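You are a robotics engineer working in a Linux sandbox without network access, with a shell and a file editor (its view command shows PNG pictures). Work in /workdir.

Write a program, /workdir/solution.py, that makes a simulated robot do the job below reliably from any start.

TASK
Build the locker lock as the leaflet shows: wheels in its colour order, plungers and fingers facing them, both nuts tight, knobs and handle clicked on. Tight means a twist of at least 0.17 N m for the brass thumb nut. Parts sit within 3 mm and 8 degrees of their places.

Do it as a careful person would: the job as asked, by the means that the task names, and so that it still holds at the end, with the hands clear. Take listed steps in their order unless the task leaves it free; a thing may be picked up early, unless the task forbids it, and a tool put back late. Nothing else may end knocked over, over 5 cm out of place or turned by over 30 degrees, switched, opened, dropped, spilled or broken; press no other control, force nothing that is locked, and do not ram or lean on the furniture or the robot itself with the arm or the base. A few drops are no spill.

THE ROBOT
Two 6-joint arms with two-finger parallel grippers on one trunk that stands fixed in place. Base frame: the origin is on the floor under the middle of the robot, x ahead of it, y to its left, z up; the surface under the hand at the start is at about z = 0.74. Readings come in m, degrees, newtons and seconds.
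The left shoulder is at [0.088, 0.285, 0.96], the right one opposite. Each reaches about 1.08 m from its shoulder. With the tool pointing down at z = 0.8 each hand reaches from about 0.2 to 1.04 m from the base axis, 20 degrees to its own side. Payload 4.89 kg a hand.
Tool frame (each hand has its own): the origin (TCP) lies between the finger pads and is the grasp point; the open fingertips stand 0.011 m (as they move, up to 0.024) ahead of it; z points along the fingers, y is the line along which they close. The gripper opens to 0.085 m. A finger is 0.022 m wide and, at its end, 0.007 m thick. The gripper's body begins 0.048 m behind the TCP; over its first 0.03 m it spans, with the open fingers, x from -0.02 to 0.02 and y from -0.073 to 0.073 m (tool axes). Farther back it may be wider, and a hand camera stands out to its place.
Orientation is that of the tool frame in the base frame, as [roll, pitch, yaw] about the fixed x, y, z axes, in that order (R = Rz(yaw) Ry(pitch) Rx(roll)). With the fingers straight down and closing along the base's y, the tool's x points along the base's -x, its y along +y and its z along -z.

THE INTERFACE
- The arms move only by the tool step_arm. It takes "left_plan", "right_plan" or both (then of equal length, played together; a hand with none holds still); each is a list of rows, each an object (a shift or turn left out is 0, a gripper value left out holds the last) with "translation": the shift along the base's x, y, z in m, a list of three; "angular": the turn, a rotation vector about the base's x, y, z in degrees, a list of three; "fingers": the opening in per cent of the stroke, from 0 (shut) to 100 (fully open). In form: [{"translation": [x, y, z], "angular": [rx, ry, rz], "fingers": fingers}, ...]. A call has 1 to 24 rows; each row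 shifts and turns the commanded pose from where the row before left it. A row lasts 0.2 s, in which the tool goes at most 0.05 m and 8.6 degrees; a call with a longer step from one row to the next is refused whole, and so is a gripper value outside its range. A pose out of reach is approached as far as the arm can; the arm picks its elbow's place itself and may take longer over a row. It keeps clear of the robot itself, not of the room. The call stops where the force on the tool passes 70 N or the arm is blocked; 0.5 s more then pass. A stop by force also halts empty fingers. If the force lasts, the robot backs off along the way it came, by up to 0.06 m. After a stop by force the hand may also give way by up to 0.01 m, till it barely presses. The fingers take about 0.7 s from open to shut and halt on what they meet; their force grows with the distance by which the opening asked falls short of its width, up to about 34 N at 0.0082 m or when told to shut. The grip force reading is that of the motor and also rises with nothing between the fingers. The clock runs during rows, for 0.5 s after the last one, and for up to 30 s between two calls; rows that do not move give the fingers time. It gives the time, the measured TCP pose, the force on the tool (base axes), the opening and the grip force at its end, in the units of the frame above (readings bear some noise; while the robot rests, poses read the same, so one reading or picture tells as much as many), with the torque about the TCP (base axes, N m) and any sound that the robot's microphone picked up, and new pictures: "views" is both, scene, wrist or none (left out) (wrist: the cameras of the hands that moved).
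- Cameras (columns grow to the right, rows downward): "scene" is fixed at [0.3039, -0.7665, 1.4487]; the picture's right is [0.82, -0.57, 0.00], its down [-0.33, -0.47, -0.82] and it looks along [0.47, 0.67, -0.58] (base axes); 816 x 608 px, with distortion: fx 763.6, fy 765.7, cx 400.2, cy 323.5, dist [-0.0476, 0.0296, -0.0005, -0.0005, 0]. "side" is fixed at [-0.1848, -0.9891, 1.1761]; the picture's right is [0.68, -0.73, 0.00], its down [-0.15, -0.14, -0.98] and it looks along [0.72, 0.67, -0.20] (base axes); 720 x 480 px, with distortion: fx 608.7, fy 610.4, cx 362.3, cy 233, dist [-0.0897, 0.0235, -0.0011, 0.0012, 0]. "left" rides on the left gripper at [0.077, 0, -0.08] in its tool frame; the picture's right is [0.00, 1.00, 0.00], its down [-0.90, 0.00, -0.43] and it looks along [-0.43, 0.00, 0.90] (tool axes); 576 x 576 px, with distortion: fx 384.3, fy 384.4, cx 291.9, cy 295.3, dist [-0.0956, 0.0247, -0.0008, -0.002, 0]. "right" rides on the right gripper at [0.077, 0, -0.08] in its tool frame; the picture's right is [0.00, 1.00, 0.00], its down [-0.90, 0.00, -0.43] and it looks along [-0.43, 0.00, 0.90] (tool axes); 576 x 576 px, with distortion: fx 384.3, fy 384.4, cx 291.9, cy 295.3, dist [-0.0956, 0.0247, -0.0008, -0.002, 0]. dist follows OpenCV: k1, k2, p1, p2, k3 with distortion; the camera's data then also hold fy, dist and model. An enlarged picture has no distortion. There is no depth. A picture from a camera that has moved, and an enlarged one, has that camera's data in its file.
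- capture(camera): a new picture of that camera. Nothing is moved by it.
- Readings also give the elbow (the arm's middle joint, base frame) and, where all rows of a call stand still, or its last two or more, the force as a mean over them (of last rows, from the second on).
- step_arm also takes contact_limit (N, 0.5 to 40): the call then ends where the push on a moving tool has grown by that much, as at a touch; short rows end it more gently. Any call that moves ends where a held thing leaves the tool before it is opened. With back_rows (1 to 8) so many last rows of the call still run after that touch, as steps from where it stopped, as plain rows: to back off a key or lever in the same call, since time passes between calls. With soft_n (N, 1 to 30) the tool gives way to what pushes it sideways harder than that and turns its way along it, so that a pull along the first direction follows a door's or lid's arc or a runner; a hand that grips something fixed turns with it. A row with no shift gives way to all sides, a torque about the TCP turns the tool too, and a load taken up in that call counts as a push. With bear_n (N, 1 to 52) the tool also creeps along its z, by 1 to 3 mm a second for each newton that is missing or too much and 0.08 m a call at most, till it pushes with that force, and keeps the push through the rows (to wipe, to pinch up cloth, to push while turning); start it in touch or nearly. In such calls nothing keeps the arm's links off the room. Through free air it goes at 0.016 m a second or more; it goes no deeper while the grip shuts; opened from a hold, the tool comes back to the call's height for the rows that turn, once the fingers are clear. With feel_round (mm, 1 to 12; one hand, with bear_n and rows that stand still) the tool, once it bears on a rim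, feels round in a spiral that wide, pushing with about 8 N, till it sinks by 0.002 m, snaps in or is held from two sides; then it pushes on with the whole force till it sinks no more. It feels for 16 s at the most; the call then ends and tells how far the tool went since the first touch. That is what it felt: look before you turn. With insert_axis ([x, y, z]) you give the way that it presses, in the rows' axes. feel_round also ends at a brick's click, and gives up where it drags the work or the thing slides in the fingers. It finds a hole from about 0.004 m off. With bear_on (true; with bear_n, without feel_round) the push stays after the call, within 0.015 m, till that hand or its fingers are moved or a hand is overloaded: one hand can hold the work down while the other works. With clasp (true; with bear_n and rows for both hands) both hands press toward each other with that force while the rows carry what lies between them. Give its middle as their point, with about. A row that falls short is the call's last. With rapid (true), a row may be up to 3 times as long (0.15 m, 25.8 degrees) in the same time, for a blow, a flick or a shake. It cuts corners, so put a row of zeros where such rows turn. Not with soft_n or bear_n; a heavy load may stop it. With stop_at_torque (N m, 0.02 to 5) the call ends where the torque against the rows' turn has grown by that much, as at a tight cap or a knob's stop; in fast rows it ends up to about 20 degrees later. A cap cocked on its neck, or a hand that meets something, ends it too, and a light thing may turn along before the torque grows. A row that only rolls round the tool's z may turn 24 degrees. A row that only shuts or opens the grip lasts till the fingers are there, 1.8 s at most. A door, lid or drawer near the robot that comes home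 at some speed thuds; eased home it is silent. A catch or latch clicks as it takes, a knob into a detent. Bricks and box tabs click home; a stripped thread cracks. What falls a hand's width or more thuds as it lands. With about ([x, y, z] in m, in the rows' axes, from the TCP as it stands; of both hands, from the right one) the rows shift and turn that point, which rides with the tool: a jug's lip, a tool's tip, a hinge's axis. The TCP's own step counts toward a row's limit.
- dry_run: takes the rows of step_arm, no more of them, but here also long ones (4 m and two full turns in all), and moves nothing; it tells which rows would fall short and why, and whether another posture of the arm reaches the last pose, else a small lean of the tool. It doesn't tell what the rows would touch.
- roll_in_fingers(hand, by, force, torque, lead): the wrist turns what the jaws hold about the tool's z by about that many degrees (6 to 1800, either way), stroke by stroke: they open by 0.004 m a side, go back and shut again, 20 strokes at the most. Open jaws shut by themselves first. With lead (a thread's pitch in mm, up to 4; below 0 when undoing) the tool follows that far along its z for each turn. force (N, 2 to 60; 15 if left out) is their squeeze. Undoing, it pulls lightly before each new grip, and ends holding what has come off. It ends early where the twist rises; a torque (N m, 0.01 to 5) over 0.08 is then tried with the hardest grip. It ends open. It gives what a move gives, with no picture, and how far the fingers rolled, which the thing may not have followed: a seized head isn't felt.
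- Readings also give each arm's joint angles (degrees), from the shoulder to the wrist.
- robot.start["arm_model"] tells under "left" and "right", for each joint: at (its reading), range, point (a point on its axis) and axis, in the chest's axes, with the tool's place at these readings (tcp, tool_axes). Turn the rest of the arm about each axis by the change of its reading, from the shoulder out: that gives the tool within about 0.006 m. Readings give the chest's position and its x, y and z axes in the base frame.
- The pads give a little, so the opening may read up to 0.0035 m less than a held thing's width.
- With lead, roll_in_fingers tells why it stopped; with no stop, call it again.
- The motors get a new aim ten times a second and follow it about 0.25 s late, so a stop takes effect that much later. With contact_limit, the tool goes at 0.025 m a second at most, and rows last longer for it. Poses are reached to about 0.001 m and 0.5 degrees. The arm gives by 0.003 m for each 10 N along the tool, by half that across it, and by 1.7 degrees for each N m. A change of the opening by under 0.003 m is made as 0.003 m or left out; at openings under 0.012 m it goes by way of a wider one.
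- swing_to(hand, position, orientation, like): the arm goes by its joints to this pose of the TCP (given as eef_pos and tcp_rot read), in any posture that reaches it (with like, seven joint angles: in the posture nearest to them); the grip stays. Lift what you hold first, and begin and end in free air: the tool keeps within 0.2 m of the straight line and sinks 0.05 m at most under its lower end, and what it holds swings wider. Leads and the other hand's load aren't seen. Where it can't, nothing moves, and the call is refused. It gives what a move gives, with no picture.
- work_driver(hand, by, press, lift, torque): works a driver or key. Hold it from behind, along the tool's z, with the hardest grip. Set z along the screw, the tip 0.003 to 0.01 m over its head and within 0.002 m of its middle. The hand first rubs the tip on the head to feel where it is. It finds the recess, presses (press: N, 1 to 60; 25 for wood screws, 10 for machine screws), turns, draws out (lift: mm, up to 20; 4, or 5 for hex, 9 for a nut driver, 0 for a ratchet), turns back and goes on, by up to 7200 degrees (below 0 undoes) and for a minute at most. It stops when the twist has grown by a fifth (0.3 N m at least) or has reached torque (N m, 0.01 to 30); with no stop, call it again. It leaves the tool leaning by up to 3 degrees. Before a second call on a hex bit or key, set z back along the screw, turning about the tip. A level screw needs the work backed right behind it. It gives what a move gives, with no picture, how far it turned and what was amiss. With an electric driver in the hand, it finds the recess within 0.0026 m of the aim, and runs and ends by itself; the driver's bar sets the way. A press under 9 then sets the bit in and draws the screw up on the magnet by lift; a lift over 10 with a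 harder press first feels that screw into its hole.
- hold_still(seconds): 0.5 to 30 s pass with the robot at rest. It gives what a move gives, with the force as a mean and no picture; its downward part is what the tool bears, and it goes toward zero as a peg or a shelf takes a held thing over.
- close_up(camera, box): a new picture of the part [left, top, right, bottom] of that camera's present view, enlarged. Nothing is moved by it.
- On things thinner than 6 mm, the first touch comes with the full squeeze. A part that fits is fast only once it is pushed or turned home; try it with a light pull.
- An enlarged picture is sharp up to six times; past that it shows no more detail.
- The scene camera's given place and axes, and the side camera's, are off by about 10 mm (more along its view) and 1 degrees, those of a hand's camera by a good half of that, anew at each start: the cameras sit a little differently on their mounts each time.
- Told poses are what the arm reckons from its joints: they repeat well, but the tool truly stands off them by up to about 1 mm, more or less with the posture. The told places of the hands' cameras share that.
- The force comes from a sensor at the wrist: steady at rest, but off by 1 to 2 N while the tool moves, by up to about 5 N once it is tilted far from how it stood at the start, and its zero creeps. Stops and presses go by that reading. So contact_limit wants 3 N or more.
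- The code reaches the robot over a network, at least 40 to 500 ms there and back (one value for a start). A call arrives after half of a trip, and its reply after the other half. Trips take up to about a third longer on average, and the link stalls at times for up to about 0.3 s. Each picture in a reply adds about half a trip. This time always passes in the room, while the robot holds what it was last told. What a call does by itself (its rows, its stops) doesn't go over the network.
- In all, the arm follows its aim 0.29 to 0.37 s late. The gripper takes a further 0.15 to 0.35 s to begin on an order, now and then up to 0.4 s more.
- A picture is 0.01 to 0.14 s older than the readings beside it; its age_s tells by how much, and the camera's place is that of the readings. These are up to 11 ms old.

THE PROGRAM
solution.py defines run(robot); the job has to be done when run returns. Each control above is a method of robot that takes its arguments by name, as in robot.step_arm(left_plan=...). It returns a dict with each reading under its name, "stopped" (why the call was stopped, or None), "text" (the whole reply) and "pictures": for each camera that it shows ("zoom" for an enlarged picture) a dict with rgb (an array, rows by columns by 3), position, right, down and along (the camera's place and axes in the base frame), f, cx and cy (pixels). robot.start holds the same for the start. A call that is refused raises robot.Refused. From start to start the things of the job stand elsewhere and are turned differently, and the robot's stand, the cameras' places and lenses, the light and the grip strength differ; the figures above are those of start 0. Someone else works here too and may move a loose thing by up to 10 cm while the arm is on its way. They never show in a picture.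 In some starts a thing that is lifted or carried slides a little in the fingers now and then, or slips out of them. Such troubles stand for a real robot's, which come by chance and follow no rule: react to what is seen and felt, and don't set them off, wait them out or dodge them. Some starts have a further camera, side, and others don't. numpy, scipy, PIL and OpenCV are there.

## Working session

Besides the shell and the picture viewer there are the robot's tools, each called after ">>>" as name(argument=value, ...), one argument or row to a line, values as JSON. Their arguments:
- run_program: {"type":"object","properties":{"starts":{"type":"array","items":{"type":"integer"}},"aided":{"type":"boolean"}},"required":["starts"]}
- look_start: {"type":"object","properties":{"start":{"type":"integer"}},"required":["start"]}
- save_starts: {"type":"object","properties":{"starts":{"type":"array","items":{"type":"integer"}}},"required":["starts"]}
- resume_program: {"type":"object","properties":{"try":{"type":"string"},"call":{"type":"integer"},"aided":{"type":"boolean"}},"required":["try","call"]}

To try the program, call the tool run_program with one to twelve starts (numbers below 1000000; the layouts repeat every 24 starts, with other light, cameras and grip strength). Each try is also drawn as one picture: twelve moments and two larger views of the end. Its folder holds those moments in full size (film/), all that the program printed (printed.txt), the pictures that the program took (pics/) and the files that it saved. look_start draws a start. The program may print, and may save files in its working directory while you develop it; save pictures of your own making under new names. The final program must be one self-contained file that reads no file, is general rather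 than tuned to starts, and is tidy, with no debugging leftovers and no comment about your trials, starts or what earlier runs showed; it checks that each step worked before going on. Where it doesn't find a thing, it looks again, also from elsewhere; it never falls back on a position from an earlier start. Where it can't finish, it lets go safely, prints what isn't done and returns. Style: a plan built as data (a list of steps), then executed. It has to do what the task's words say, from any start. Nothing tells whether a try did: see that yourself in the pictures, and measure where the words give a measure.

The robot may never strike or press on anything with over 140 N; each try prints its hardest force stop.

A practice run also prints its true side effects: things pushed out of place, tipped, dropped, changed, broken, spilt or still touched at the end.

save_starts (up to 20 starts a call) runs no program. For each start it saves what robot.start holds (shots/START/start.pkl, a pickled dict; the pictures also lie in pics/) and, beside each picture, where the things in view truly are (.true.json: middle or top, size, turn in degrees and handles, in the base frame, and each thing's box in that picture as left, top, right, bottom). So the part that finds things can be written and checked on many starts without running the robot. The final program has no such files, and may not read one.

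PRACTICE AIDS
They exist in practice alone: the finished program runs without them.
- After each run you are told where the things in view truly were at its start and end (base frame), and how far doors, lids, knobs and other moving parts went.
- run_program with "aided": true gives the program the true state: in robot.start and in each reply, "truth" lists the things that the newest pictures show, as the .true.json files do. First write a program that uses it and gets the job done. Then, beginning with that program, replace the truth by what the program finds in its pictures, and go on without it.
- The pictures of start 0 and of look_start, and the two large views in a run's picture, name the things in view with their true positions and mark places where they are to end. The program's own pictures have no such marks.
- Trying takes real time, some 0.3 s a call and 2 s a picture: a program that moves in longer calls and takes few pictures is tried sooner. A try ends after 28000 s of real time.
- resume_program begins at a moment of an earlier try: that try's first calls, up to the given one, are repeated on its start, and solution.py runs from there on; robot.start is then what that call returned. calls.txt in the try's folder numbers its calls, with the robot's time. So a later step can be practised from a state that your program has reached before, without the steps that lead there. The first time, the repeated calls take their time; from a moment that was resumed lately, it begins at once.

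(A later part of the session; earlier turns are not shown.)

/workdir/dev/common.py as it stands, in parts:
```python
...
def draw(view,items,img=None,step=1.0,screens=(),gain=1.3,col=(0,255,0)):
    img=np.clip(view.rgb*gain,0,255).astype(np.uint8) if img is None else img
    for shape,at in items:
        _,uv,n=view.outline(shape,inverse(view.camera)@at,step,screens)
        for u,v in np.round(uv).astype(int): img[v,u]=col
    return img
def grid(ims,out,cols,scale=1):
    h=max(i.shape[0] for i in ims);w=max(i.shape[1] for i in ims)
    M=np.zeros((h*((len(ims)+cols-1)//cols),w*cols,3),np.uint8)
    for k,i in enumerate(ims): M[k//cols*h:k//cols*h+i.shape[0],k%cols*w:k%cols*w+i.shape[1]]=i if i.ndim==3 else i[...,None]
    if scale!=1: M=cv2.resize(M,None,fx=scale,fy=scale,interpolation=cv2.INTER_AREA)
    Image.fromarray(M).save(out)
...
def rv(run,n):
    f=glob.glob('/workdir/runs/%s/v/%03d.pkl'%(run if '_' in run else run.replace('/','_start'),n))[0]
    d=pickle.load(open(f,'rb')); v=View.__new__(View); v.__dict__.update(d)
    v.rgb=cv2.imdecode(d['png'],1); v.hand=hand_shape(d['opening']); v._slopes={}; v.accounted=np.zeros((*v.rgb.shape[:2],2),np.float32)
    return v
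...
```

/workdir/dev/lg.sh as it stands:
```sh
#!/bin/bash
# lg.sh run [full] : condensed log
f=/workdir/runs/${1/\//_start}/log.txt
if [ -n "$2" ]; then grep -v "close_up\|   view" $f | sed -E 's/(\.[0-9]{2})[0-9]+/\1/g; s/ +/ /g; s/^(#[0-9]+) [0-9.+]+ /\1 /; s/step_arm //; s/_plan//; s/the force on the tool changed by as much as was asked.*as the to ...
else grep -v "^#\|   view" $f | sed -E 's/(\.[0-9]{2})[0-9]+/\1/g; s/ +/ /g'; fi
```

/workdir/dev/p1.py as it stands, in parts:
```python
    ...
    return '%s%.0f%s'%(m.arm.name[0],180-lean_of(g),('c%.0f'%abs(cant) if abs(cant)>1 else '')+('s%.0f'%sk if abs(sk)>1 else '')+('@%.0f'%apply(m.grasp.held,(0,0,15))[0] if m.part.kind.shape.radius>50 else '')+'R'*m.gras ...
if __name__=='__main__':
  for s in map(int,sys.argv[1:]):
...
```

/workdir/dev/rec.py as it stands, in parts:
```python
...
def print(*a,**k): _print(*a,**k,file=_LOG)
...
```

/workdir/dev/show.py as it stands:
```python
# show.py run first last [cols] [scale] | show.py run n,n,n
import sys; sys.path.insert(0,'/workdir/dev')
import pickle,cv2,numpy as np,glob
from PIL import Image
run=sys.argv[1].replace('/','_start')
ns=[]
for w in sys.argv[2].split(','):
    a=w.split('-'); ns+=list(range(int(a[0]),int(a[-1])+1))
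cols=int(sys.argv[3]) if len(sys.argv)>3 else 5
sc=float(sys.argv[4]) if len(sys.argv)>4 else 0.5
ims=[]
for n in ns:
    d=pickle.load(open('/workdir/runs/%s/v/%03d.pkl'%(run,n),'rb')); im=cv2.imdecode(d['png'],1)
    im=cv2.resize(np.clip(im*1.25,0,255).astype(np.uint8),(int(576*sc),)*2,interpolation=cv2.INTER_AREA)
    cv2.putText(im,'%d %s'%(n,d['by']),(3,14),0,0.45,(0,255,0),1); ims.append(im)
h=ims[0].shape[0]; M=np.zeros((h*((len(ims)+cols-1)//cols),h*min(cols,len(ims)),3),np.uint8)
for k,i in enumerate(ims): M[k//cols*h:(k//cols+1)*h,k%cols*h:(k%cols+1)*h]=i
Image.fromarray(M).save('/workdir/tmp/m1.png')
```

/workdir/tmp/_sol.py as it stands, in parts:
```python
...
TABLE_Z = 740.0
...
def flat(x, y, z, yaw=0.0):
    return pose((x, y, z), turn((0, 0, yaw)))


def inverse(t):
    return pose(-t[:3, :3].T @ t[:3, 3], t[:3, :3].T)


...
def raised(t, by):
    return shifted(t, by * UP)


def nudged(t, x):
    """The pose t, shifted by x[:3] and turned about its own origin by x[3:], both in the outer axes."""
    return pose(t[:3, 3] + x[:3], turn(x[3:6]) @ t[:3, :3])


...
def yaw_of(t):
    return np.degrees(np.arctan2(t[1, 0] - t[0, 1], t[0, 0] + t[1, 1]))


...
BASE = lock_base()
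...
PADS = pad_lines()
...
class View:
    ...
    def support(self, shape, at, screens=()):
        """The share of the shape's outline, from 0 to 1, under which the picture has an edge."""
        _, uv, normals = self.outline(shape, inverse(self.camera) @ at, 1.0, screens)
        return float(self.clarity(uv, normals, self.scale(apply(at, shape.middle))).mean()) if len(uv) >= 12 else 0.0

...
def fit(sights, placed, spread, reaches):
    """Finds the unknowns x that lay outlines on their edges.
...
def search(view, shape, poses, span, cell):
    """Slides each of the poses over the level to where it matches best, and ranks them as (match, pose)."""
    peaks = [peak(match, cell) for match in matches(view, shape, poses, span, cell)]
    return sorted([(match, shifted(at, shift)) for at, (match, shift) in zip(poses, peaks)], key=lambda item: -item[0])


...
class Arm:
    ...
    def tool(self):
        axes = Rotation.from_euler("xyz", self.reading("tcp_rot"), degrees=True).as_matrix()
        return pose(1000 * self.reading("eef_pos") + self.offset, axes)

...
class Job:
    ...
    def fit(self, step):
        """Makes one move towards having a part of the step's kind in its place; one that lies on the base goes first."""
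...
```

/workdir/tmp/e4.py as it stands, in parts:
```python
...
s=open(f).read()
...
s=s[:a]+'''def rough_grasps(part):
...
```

```bash
cd /workdir; python3 dev/show.py 020/118 1-5 3 0.8; dev/lg.sh 020/117 f | grep -n "roll_in\|screwed\|MOVE nut\|SETBACK\|lowered\|aimed\|taken" | sed -n '/MOVE nut/,$p' | cut -c1-420 | head -70
```

```text
625:MOVE nut left 5.12e-07 screw 0.0 33.8 
631: taken 22.8 0.90 [ 0.68 -0.31 0. 0. 0. 0. ] False
635:SETBACK the left arm did not get where it was sent
649:MOVE nut left 2.29e-07 screw 0.0 33.8 
654: taken 23.59 0.87 [ 0.74 -0.09 0. 0. 0. 0. ] False
660: aimed [-0.22 0.59 14.19 0.14 0.14 0.04]
662: lowered [ 0.57 -0.04 5.9 0.09 -0.05 -0.26] [ 1.6 -0.6 2. ] 0
663:#560 roll_in_fingers {hand: left by: 1800 torque: 0.26 lead: 1.0} t=1315.3 [848.7 127.5 816.8] [179.3 -0.5 14.8] F[-1.1 -0.1 0.8] M[0.04 -0.13 0.0] w35.2/0.0 fingers rolled: 1050.0 | strokes: 7
664: screwed False 4.0 2.89
665:#562 roll_in_fingers {hand: left by: 1800 torque: 0.26 lead: 1.0} t=1377.7 [848.7 127.2 814.5] [179.6 0.1 15.0] F[-0.1 0.2 1.0] M[-0.01 0.03 -0.01] w35.2/0.1 fingers rolled: 900.0 | strokes: 6
666: screwed False 1.5 0.59
667:#564 roll_in_fingers {hand: left by: 1800 torque: 0.26 lead: 1.0} t=1414.9 [848.8 127.1 813.8] [-179.7 0.2 173.6] F[-0.6 0.5 1.3] M[-0.05 -0.04 0.01] w35.2/0.0 fingers rolled: 248.0 | strokes: 4 | stopped: the twist at the wrist rose to the torque asked for
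668: screwed True 1.5 -0.10
673:MOVE nut right 3.57e-06 screw 0.0 33.8 
679: taken 23.59 0.91 [ 0.75 -0.05 0. 0. 0. 0. ] False
683:SETBACK the right arm did not get where it was sent
697:MOVE nut right 4.52e-06 screw 0.0 33.8 
702: taken 24.0 0.82 [ 0.79 -0.12 0. 0. 0. 0. ] False
708: aimed [-0.03 -0.17 14.44 -0.04 0.23 -0.01]
710: lowered [-0.03 0.43 5.64 -0.04 0.23 -0.01] [ 0.2 -1.1 -0.6] 0
711:#601 roll_in_fingers {hand: right by: 1800 torque: 0.26 lead: 1.0} t=1557.9 [850.9 -167.9 819.7] [-179.8 0.1 34.7] F[0.1 -1.3 -0.2] M[0.2 0.0 -0.02] w36.9/0.1 fingers rolled: 1060.0 | strokes: 7
712: screwed False 2.0 4.95
713:#603 roll_in_fingers {hand: right by: 1800 torque: 0.26 lead: 1.0} t=1620.9 [850.0 -167.7 819.2] [-179.9 0.1 34.1] F[-0.5 -1.3 0.1] M[0.19 -0.09 -0.01] w35.6/0.1 fingers rolled: 900.0 | strokes: 6
714: screwed False 1.5 4.45
715:#605 roll_in_fingers {hand: right by: 1800 torque: 0.26 lead: 1.0} t=1683.4 [850.5 -168.1 818.7] [-179.5 0.2 34.0] F[0.4 -1.1 0.4] M[0.18 0.05 -0.02] w36.0/0.1 fingers rolled: 900.0 | strokes: 6
716: screwed False 2.0 3.95
717:#607 roll_in_fingers {hand: right by: 1800 torque: 0.26 lead: 1.0} t=1745.0 [850.3 -168.0 820.7] [-179.6 -0.1 34.2] F[0.5 -2.1 0.1] M[0.33 0.06 -0.02] w35.2/0.0 fingers rolled: 900.0 | strokes: 6
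718: screwed False 2.5 5.94
719:#609 roll_in_fingers {hand: right by: 1800 torque: 0.26 lead: 1.0} t=1812.9 [849.8 -167.5 821.2] [179.8 0.0 34.4] F[1.0 -1.9 0.7] M[0.28 0.13 -0.01] w35.2/0.0 fingers rolled: 900.0 | strokes: 6
720: screwed False 2.5 6.44
722:SETBACK a nut does not run down tight
737:MOVE nut right 3.32 None 41.99 32 rough
745: aimed [-0.82 0.19 21.76 -0.29 0.08 0.19]
747: lowered [-1.12 0.19 1.86 -0.29 0.08 0.19] [-0.2 -1.9 2.8] 0
765:MOVE nut right 0.01 screw 0.0 33.8 
770: taken 22.8 0.76 [ 0.96 -0.06 0. 0. 0. 0. ] False
776: aimed [ 0.2 0.01 14.89 0.08 -0.05 0.11]
778: lowered [ 0.5 0.21 6.19 0.08 -0.05 0.11] [ 1.2 -1.7 0.4] 0
779:#658 roll_in_fingers {hand: right by: 1800 torque: 0.26 lead: 1.0} t=2022.4 [850.2 -168.5 821.5] [-179.8 -0.8 121.7] F[1.1 -1.9 0.6] M[0.29 0.15 -0.02] w35.2/0.0 fingers rolled: 778.0 | strokes: 7
780: screwed False 1.0 6.38
781:#660 roll_in_fingers {hand: right by: 1800 torque: 0.26 lead: 1.0} t=2091.3 [849.6 -168.4 821.7] [-179.8 0.1 42.2] F[1.3 -2.2 0.8] M[0.35 0.17 -0.02] w35.2/0.0 fingers rolled: 800.0 | strokes: 5
782: screwed False 2.5 6.59
783:#662 roll_in_fingers {hand: right by: 1800 torque: 0.26 lead: 1.0} t=2093.9 [850.3 -169.1 824.7] [-179.7 0.1 42.2] F[1.0 -2.1 0.7] M[0.33 0.12 -0.01] w0.0/21.5 fingers rolled: 0.0 | strokes: 0 | stopped: the grip shut on nothing
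784: screwed False 3.0 9.59
785:#664 roll_in_fingers {hand: right by: 1800 torque: 0.26 lead: 1.0} t=2097.1 [850.5 -169.2 825.0] [-179.8 0.1 42.2] F[1.1 -2.2 0.7] M[0.34 0.14 -0.01] w0.0/21.5 fingers rolled: 0.0 | strokes: 0 | stopped: the jaws are shut and hold nothing
786: screwed False 3.5 9.89
787:#666 roll_in_fingers {hand: right by: 1800 torque: 0.26 lead: 1.0} t=2100.3 [850.5 -169.1 825.0] [-179.8 0.1 42.2] F[1.0 -2.2 1.0] M[0.33 0.13 -0.01] w0.0/20.9 fingers rolled: 0.0 | strokes: 0 | stopped: the jaws are shut and hold nothing
788: screwed False 3.5 9.89
790:SETBACK a nut does not run down tight
805:MOVE nut right 3.34 None 18.0 32 rough
813:SETBACK the right arm did not get where it was sent
827:MOVE nut right 0.70 screw 0.0 33.8 
832: taken 24.0 0.79 [ 0.22 -0.64 0. 0. 0. 0. ] False
838: aimed [-0.15 -0.92 14.22 -0.02 -0.02 -0.1 ]
840: lowered [-0.15 -1.22 12.22 -0.02 -0.02 -0.1 ] [ 1.5 -2.2 1.6] 0
842: lowered [ 0.05 -1.02 11.82 -0.02 -0.02 -0.1 ] [ 1.1 -2.1 1.4] 1
845: lowered [ 0.69 0.05 5.32 -0.02 -0.02 -0.1 ] [ 0.8 -2.7 0.7] 2
846:#713 roll_in_fingers {hand: right by: 1800 torque: 0.26 lead: 1.0} t=2295.0 [850.6 -168.0 818.8] [-179.2 0.3 34.3] F[1.0 -2.6 1.1] M[0.39 0.12 -0.02] w36.0/0.0 fingers rolled: 1060.0 | strokes: 7
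847: screwed False 2.5 3.92
848:#715 roll_in_fingers {hand: right by: 1800 torque: 0.26 lead: 1.0} t=2358.2 [850.7 -167.8 821.1] [-179.5 -0.2 34.1] F[0.8 -2.2 1.3] M[0.32 0.11 -0.03] w35.2/0.0 fingers rolled: 900.0 | strokes: 6
849: screwed False 2.5 6.22
850:#717 roll_in_fingers {hand: right by: 1800 torque: 0.26 lead: 1.0} t=2431.9 [850.3 -168.8 821.4] [-179.9 -1.0 33.7] F[0.5 -1.9 0.7] M[0.29 0.06 -0.02] w35.2/0.1 fingers rolled: 900.0 | strokes: 6
851: screwed False 2.0 6.53
852:#719 roll_in_fingers {hand: right by: 1800 torque: 0.26 lead: 1.0} t=2505.3 [850.3 -168.8 821.4] [179.9 -0.5 33.5] F[0.1 -1.9 1.0] M[0.29 0.01 -0.01] w35.2/0.1 fingers rolled: 900.0 | strokes: 6
853: screwed False 2.5 6.52
854:#721 roll_in_fingers {hand: right by: 1800 torque: 0.26 lead: 1.0} t=2580.5 [849.6 -168.0 821.4] [179.3 0.0 32.9] F[0.4 -1.7 0.4] M[0.25 0.05 -0.02] w35.2/0.0 fingers rolled: 900.0 | strokes: 6
855: screwed False 2.5 6.50
857:SETBACK a nut does not run down tight
872:MOVE nut right 3.40 None 1.47e-06 32 rough
880:SETBACK the right arm did not get where it was sent
```

View /workdir/tmp/m1.png

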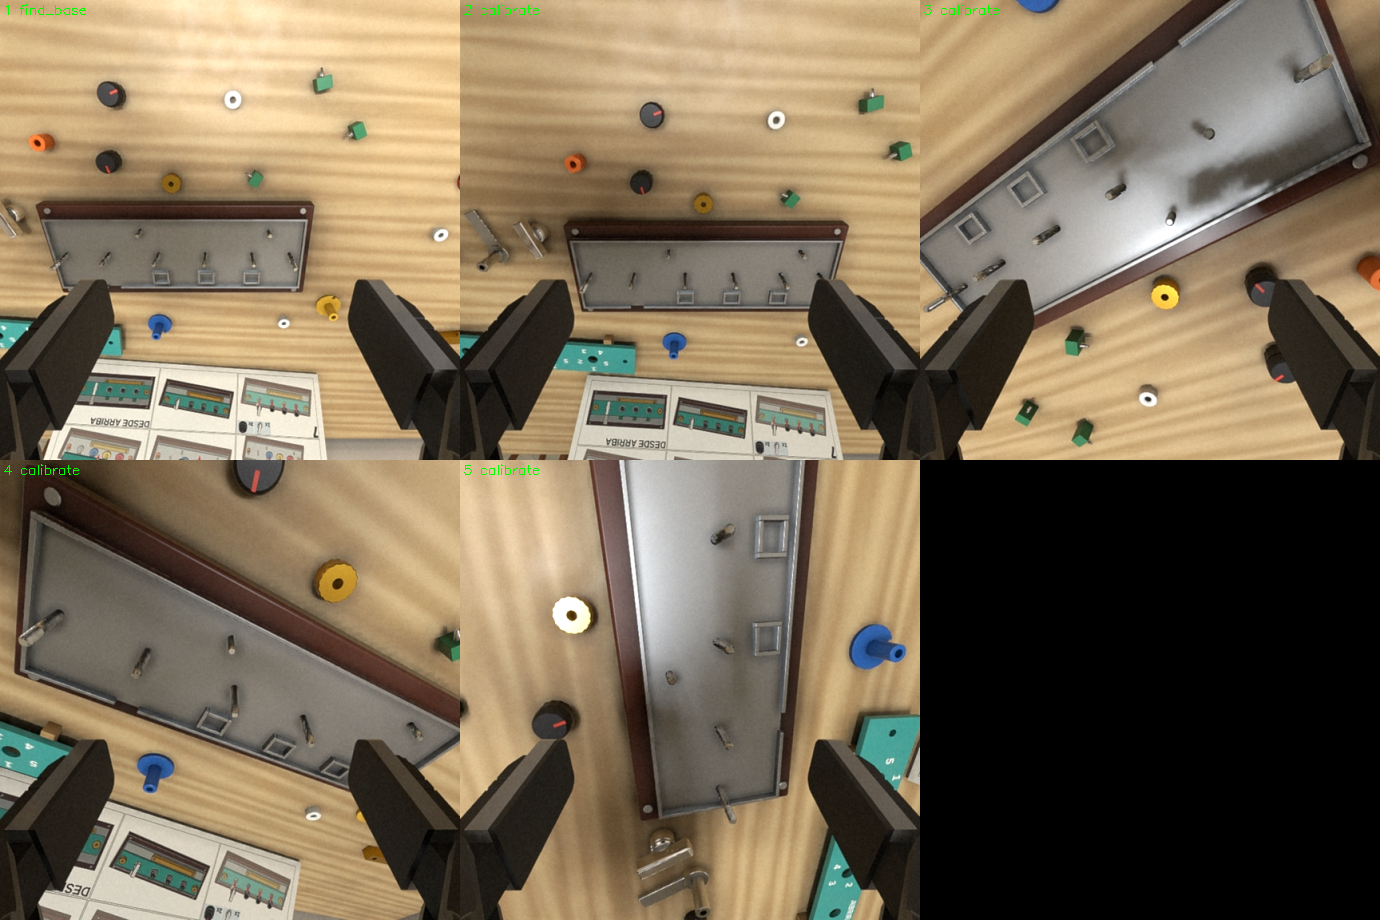

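```bash
cd /workdir/dev; cat > c1.py <<'E'
from common import *
run=sys.argv[1]
v0=rv(run,1)
res=[search(v0, BASE, [flat(830, 50, TABLE_Z + z, yaw) for yaw in range(-130, -49, 2)], 220, 4.0)[0] for z in (-14,0,14)]
for m,at in res: print(m,at[:3,3],yaw_of(at))
match,at=max(res,key=lambda i:i[0]); base=flat(*at[:2,3],TABLE_Z,yaw_of(at))
views=[rv(run,n) for n in (2,3,4,5)]
told=inverse(views[0].tool)@views[0].camera
def placed(x):
    mount = told @ nudged(np.eye(4), x[:6])
    return [inverse(v.tool @ mount) @ nudged(base, x[6:]) for v in views] + [inverse(mount)] * len(views)
sights = [(v, BASE, 2.0, ()) for v in views]
rough = fit(sights, placed, (6, 6, 12, 0.5, 0.5, 0.5, 20, 20, 0, 0, 0, 5), np.repeat((16, 12, 8, 6, 4, 3, 2), 2))
x = rough + fit(sights + [(v, PADS, 0.25, ()) for v in views], lambda x: placed(rough + x),(6, 6, 12, 1, 1, 1, 20, 20, 2, 0.2, 0.2, 5), np.repeat((4, 3, 2, 1.5, 1, 0.7, 0.5, 0.3, 0.2), 2))
print(rough);print(x);print([v.support(BASE, v.camera @ at) for v, at in zip(views, placed(x))], views[0].support(PADS,views[0].camera@placed(x)[-1]))
ims=[]
for xx in (0*x,x):
    ims+=[draw(v,[(BASE,v.camera@at),(PADS,v.camera@placed(xx)[-1])]) for v,at in zip(views,placed(xx))]
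grid(ims,'../tmp/m1.png',4,0.8)
E
OMP_NUM_THREADS=1 python3 c1.py 020/118; grep -h calibration ../runs/02*/log.txt ../runs/01[57]*/log.txt | cut -c1-120 | awk '{print}' | head -80
```

```text
0.2849499583244324 [842. -22. 726.] -90.0
0.3057878911495209 [834. -18. 740.] -90.0
0.3405129909515381 [830. -18. 754.] -90.0
[ 2.18  3.18 11.91 -0.27 -0.71  0.76 12.71 -5.33  0.    0.    0.   -0.51]
[-0.28  9.85 16.41  0.23 -0.1   0.16 17.94 -3.19 -1.23  0.04 -0.8   0.25]
[0.8010952051808472, 0.42603680722265047, 0.7348076902046675, 0.5684895157194366] 0.9745410392896845
right calibration [ 1.17  1.29 -2.13 -0.46  0.03 -0.03  3.78  1.04 -0.16 -0.12 -0.3   0.02]
left calibration [-1.53  1.95  3.95 -0.01 -0.19 -0.4   0.32  0.46 -0.23  0.05 -0.   -0.07]
right calibration [ 2.35 -3.93 -3.27 -0.42 -0.35 -0.14  0.6  -1.96 -0.61 -0.   -0.21 -0.04]
left calibration [-3.95 -4.71  8.79 -0.28  0.52 -0.21 -0.32 -0.28  0.07 -0.01 -0.14 -0.03]
right calibration [-0.74 -1.39 -8.61  0.17  0.07 -0.62 -7.79 -1.38  0.05 -0.22 -0.2   0.21]
left calibration [-2.16 -0.05 -2.32  0.54  0.31  0.13 -0.14  0.77  0.14 -0.06 -0.06 -0.22]
right calibration [ 1.44 -3.1   2.63  0.23 -0.62  0.07 -0.68 -4.56 -0.61 -0.16 -0.16  0.05]
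left calibration [-1.47  1.72  6.14  0.37 -0.16  0.2   0.63 -1.06 -0.64 -0.27 -0.02  0.2 ]
right calibration [-2.98  6.5  -6.44  0.48 -0.31 -0.15  0.1  -7.73 -0.45 -0.04  0.11 -0.06]
left calibration [ 2.88  5.45 -5.59  0.35 -0.24  0.12 -0.96 -1.34  0.08  0.05  0.06  0.04]
right calibration [-1.64  4.45  1.   -0.11  0.08 -0.1   8.   -1.54 -0.58 -0.01  0.05  0.05]
left calibration [ 3.04 -1.64  0.85  0.13  0.08  0.25 -0.52 -0.9  -0.66  0.04 -0.   -0.  ]
right calibration [-0.56 -2.36 -1.19 -0.23  0.19 -0.31  3.13  0.32 -0.34 -0.08  0.16  0.01]
left calibration [-3.89 -0.98 -1.3   0.16  0.2  -0.16  0.9  -1.26  0.51  0.11 -0.09 -0.09]
right calibration [-2.75  1.69 -9.72  0.18 -0.18 -0.69 -4.53 -2.41 -0.17 -0.07 -0.24  0.07]
left calibration [-5.04 -3.41  8.18  0.04 -0.48  0.32 -0.17  0.19 -0.71  0.13  0.1  -0.11]
right calibration [ 4.15  2.85  8.43 -0.79 -0.57 -0.29  9.02 -3.06 -0.13  0.18 -0.41  0.05]
left calibration [-3.21  1.36  1.64  0.17  0.57  0.1  -0.12 -1.28 -0.09  0.02 -0.3   0.01]
right calibration [-3.43 -1.71  7.64  0.31 -0.08 -1.04 -0.57 -7.16 -0.18 -0.22 -0.16  0.28]
left calibration [ -3.28  -3.73 -11.55  -0.57  -0.46  -0.1   -1.07  -0.33  -0.22  -0.03   0.22  -0.38]
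right calibration [ 2.01  2.9   3.94  0.01 -0.1   0.19  7.3   0.41 -0.4  -0.2  -0.08 -0.  ]
left calibration [-6.95  6.23  3.93  0.28  0.16  0.54  0.49 -0.85 -0.02 -0.05 -0.06 -0.04]
right calibration [ 0.09 -1.73  5.97  0.27 -0.11  0.37  1.04 -0.65 -0.58 -0.03 -0.26 -0.  ]
left calibration [ 2.32 -0.92 -0.46 -0.57  0.03  0.25 -0.48  0.54 -0.46 -0.05 -0.13  0.02]
right calibration [ -0.2    1.78 -14.1   -0.1    0.02   0.4   -3.34  -0.86  -1.06  -0.09  -0.32  -0.07]
left calibration [-2.12  5.6  10.02 -0.62 -0.09 -0.   -0.67  0.28 -0.17 -0.08  0.03  0.06]
right calibration [-6.29 -1.   10.95 -0.67  0.05 -0.55  9.31 -4.13 -0.34  0.03 -0.13 -0.01]
left calibration [ 4.06 -4.06  0.56 -0.12 -0.1   0.01 -0.82  0.12  0.03 -0.   -0.07  0.02]
right calibration [ 0.46 -1.67 14.06 -0.04  0.24 -0.15  7.61  3.27 -0.03  0.01 -0.16  0.07]
left calibration [-2.19  6.87  0.91  0.13 -0.59  0.2   0.4   0.22 -0.09  0.04  0.04 -0.11]
right calibration [-3.62 -0.4  -1.02  0.05  0.31  0.04  0.3  -3.79 -0.44 -0.02 -0.24 -0.02]
left calibration [-2.98  1.05  6.03 -0.15  0.17  0.12 -0.71 -0.05 -1.86  0.04 -0.09 -0.16]
right calibration [-2.24  4.77  3.39  0.61  0.34 -0.15  3.87  0.32 -0.34 -0.03 -0.09  0.09]
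left calibration [ 2.07 -4.34 23.87  0.09 -0.43 -0.34 -0.37 -0.95 -0.01  0.05 -0.13 -0.13]
right calibration [-1.02  3.96 -0.42  0.36  0.62 -0.09  3.66  1.25 -0.38  0.03  0.11 -0.03]
left calibration [-3.34  0.88 -7.21 -0.51  0.22 -0.26  0.32 -1.06 -0.6   0.11 -0.02  0.01]
right calibration [-2.49  4.56  7.5   0.06  0.61  0.06  8.1   0.44 -0.26 -0.05  0.01  0.12]
left calibration [-1.39 -3.89  3.97  0.08  1.02  0.64  0.68 -0.23 -0.77 -0.02 -0.26 -0.05]
right calibration [ 2.06  4.37  7.27 -0.07  0.65  0.04  7.85  4.64 -0.71 -0.02  0.01  0.04]
left calibration [ 6.29  0.51 -0.99  0.05 -0.13  0.16  0.55 -0.78 -0.25 -0.03 -0.27 -0.07]
right calibration [-2.28  0.91  1.36 -0.63  0.09  0.43 -0.27 -1.86 -0.61 -0.07  0.05  0.08]
left calibration [  6.39  -7.47 -15.45   0.14  -0.03  -0.29   0.12   0.26  -0.35   0.1   -0.09  -0.08]
right calibration [ -1.51  -4.6  -19.12   0.19  -0.17  -0.43 -11.69  -1.33  -0.35  -0.15  -0.25   0.37]
left calibration [ -1.13   2.98 -16.08  -0.34   0.09  -0.16  -0.2    1.09   0.08  -0.15  -0.18  -0.32]
right calibration [ 3.12 -7.47 -2.37  0.06  0.02 -0.47 -7.3   3.67 -0.46  0.07 -0.13  0.11]
left calibration [-1.9  -1.27  0.42 -0.32  0.72  0.18  0.76  0.39  0.72 -0.06 -0.18  0.02]
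right calibration [ 0.72  3.13  1.2   0.59  0.78 -0.08  0.61  5.48 -0.81 -0.19 -0.12 -0.04]
left calibration [ 4.05 -3.05 -2.66 -0.09 -0.37  0.02 -0.22  0.41 -0.13 -0.07 -0.26  0.06]
right calibration [-0.61 -3.4  -8.2  -0.14 -0.7  -0.14 -7.38 -7.02 -0.16 -0.1  -0.25  0.13]
left calibration [-0.77  5.81  9.41 -0.48 -0.23 -0.39 -0.89  0.02 -2.07 -0.02 -0.04 -0.07]
right calibration [-3.95  0.33  3.19  0.36 -0.3   0.05 -0.62 -7.22  0.56 -0.08  0.03  0.06]
left calibration [ 3.6   0.42  7.61  0.49  0.42 -0.53  0.2  -1.07 -0.08  0.05  0.02 -0.07]
right calibration [-0.95  3.4   6.13 -0.07  0.35  0.7   3.16 -0.12 -0.5   0.02 -0.04 -2.09]
left calibration [-6.1   4.77  3.99  0.34 -0.44  0.73  0.05 -0.54  0.11  0.05 -0.04 -0.03]
right calibration [-0.05  1.1  -4.   -0.01  0.62 -0.77 -3.06  3.85  0.08  0.08 -0.02  0.02]
left calibration [ 4.46 -2.3  -4.69  0.08  0.29 -0.33 -0.21 -0.06  0.04 -0.03 -0.19  0.01]
right calibration [  0.08  -1.7  -10.32  -0.03  -0.32  -0.2   -7.54  -5.29   0.84   0.15   0.08  -0.07]
left calibration [ 0.12  6.59  4.98 -0.23  0.06 -0.21 -0.68 -0.99 -0.06  0.11  0.13  0.12]
right calibration [ 2.32  4.1  -4.93  0.88  0.03  0.01 -0.36  0.69 -0.56 -0.14  0.07 -0.03]
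left calibration [-2.71  0.49  3.02  0.25  0.49 -0.07  0.71 -0.68  1.09  0.04 -0.18  0.13]
right calibration [-6.5  -2.92  9.95 -0.41  0.15  0.03  1.08 -5.69 -0.54  0.02 -0.16 -0.  ]
left calibration [-2.9  -0.13 -7.97 -0.31 -0.22 -0.18 -0.4   0.43 -0.73  0.05 -0.18  0.04]
right calibration [-1.41 -1.63  6.73  0.03  0.06 -0.5  -0.56 -3.68 -0.21 -0.18  0.12 -0.05]
left calibration [-0.2  -4.7  -1.73 -0.46  0.34  0.16  0.07 -0.66  0.06  0.    0.16  0.08]
right calibration [-5.27  1.16  4.21  0.09 -0.29  0.03  3.07 -9.25 -0.13 -0.05  0.14  0.08]
left calibration [ 2.17 -2.91  8.34  0.02  0.06  0.43  1.32 -0.51  0.87  0.05  0.1   0.04]
right calibration [-2.77  1.18 -2.36 -0.52  0.35  0.5  -3.45  3.38  0.19  0.19 -0.03 -0.  ]
left calibration [ 5.12  2.28 12.24 -0.11 -0.5  -0.28  0.36  0.09 -0.83  0.08 -0.12  0.11]
right calibration [-1.52  1.95  5.54 -0.2  -0.1  -0.34  4.77 -4.12 -0.66  0.06  0.18  0.11]
left calibration [ 4.06 -0.04 -5.04  0.1  -0.39  0.64 -0.59 -0.75  0.02 -0.03 -0.04 -0.15]
```

View /workdir/tmp/m1.png

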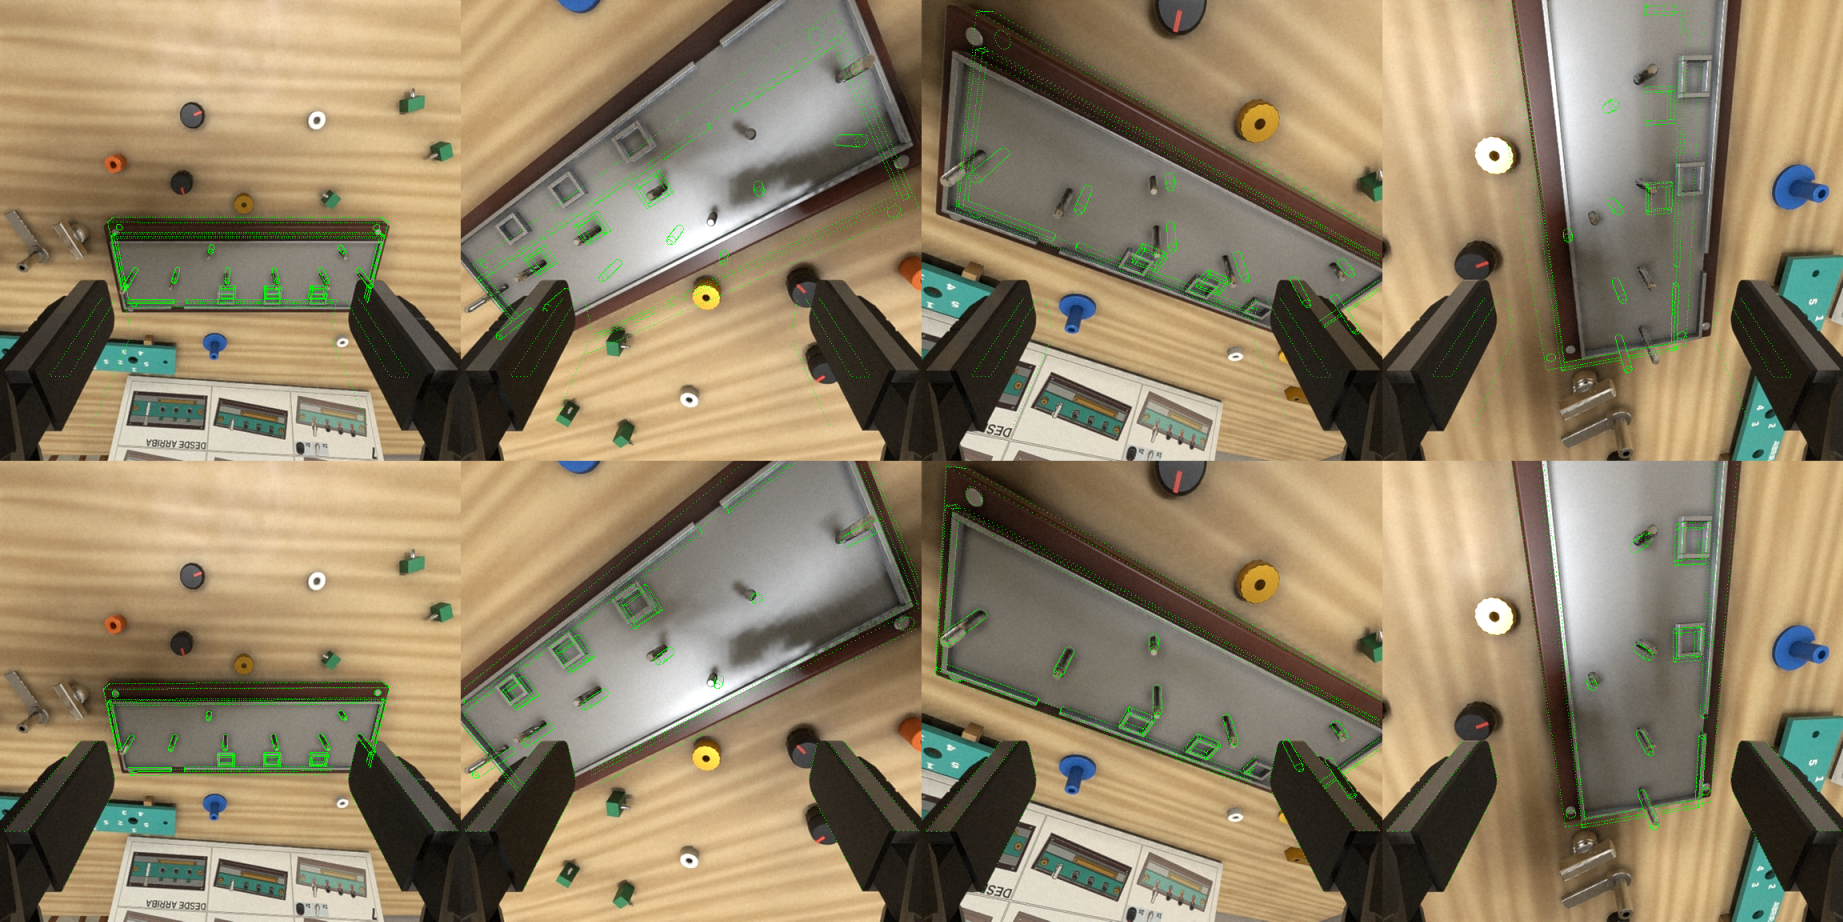

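```bash
cd /workdir/dev; cat > c2.py <<'E'
from common import *
import re,time
def cases():
    for f in sorted(glob.glob('../runs/0[12][0-9]_start*/log.txt')):
        run=f.split('/')[2]
        if run[:3] not in ('015','017','020'): continue
        ns=[int(n) for n in re.findall(r'view (\d+) by calibrate',open(f).read())]
        xs=[np.array(l.split('[')[1].split(']')[0].split(),float) for l in open(f) if 'calibration' in l]
        for k in range(min(2,len(ns)//4)):
            yield run,ns[4*k:4*k+4],xs[k] if k<len(xs) else None
def calib(views,told,base,init):
    def placed(x):
        mount = told @ nudged(np.eye(4), x[:6])
        return [inverse(v.tool @ mount) @ nudged(base, x[6:]) for v in views] + [inverse(mount)] * len(views)
    x=np.zeros(12)
    if init:
        seen=[max((search(v,BASE,[raised(base,z)],50,2.5)[0] for z in range(-28,29,7)),key=lambda i:i[0])[1] for v in views]
        A=np.vstack([np.c_[-v.camera[:3,:3],np.eye(3)[:,:2]] for v in views]); b=np.concatenate([(at-base)[:3,3] for at in seen])
        x[[0,1,2,6,7]]=np.linalg.lstsq(A,b,rcond=None)[0]
        res=np.abs(A@x[[0,1,2,6,7]]-b).max()
    x0=x.copy()
    sights = [(v, BASE, 2.0, ()) for v in views]
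    x = x+fit(sights, lambda d: placed(x+d), (6, 6, 12, 0.5, 0.5, 0.5, 20, 20, 0, 0, 0, 5), np.repeat((8, 6, 4, 3, 2) if init else (16, 12, 8, 6, 4, 3, 2), 2))
    x = x + fit(sights + [(v, PADS, 0.25, ()) for v in views], lambda d: placed(x + d),(6, 6, 12, 1, 1, 1, 20, 20, 2, 0.2, 0.2, 5), np.repeat((4, 3, 2, 1.5, 1, 0.7, 0.5, 0.3, 0.2), 2))
    return x,np.array([v.support(BASE, v.camera @ at) for v, at in zip(views, placed(x))]),x0
if __name__=='__main__':
  rng=np.random.default_rng(int(sys.argv[1]))
  for run,ns,x in list(cases())[int(sys.argv[1])%2::2]:
    views=[rv(run,n) for n in ns]; told=inverse(views[0].tool)@views[0].camera
    st=pickle.load(open('../runs/%s/s0.pkl'%run,'rb')) if x is not None else None
    import p1
    base=flat(850,p1.BASEY.get(int(run.split('start')[1])%24,30),740,-90)
    if x is not None:
        told=told@nudged(np.eye(4),x[:6])
        for v in views: v.camera=v.tool@told
        base=search(views[0],BASE,[base],120,2)[0][1]
        told=told@nudged(np.eye(4),rng.normal(size=6)*(7,7,13,.6,.6,.6))
    for v in views: v.camera=v.tool@told
    base=nudged(base,rng.normal(size=6)*(9,7,0,0,0,0.8))
    t=time.time(); xn,s,x0=calib(views,told,base,True)
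    print(run,ns[0],xn[:3],'init err',(x0-xn)[[0,1,2,6,7]],s,'%.2f'%s.mean(),xn[8:11],'%.0fs'%(time.time()-t),flush=True)
E
export OMP_NUM_THREADS=1; (timeout 570 python3 c2.py 0 > ../tmp/a.txt 2>&1 & timeout 570 python3 c2.py 1 > ../tmp/b.txt 2>&1; wait); cat ../tmp/a.txt ../tmp/b.txt | sed -E 's/ +/ /g'
```

```text
Traceback (most recent call last):
 File "/workdir/dev/c2.py", line 30, in <module>
 st=pickle.load(open('../runs/%s/s0.pkl'%run,'rb')) if x is not None else None
 ~~~~^^^^^^^^^^^^^^^^^^^^^^^^^^^^^^
FileNotFoundError: [Errno 2] No such file or directory: '../runs/015_start0/s0.pkl'
Traceback (most recent call last):
 File "/workdir/dev/c2.py", line 30, in <module>
 st=pickle.load(open('../runs/%s/s0.pkl'%run,'rb')) if x is not None else None
 ~~~~^^^^^^^^^^^^^^^^^^^^^^^^^^^^^^
FileNotFoundError: [Errno 2] No such file or directory: '../runs/015_start0/s0.pkl'
```

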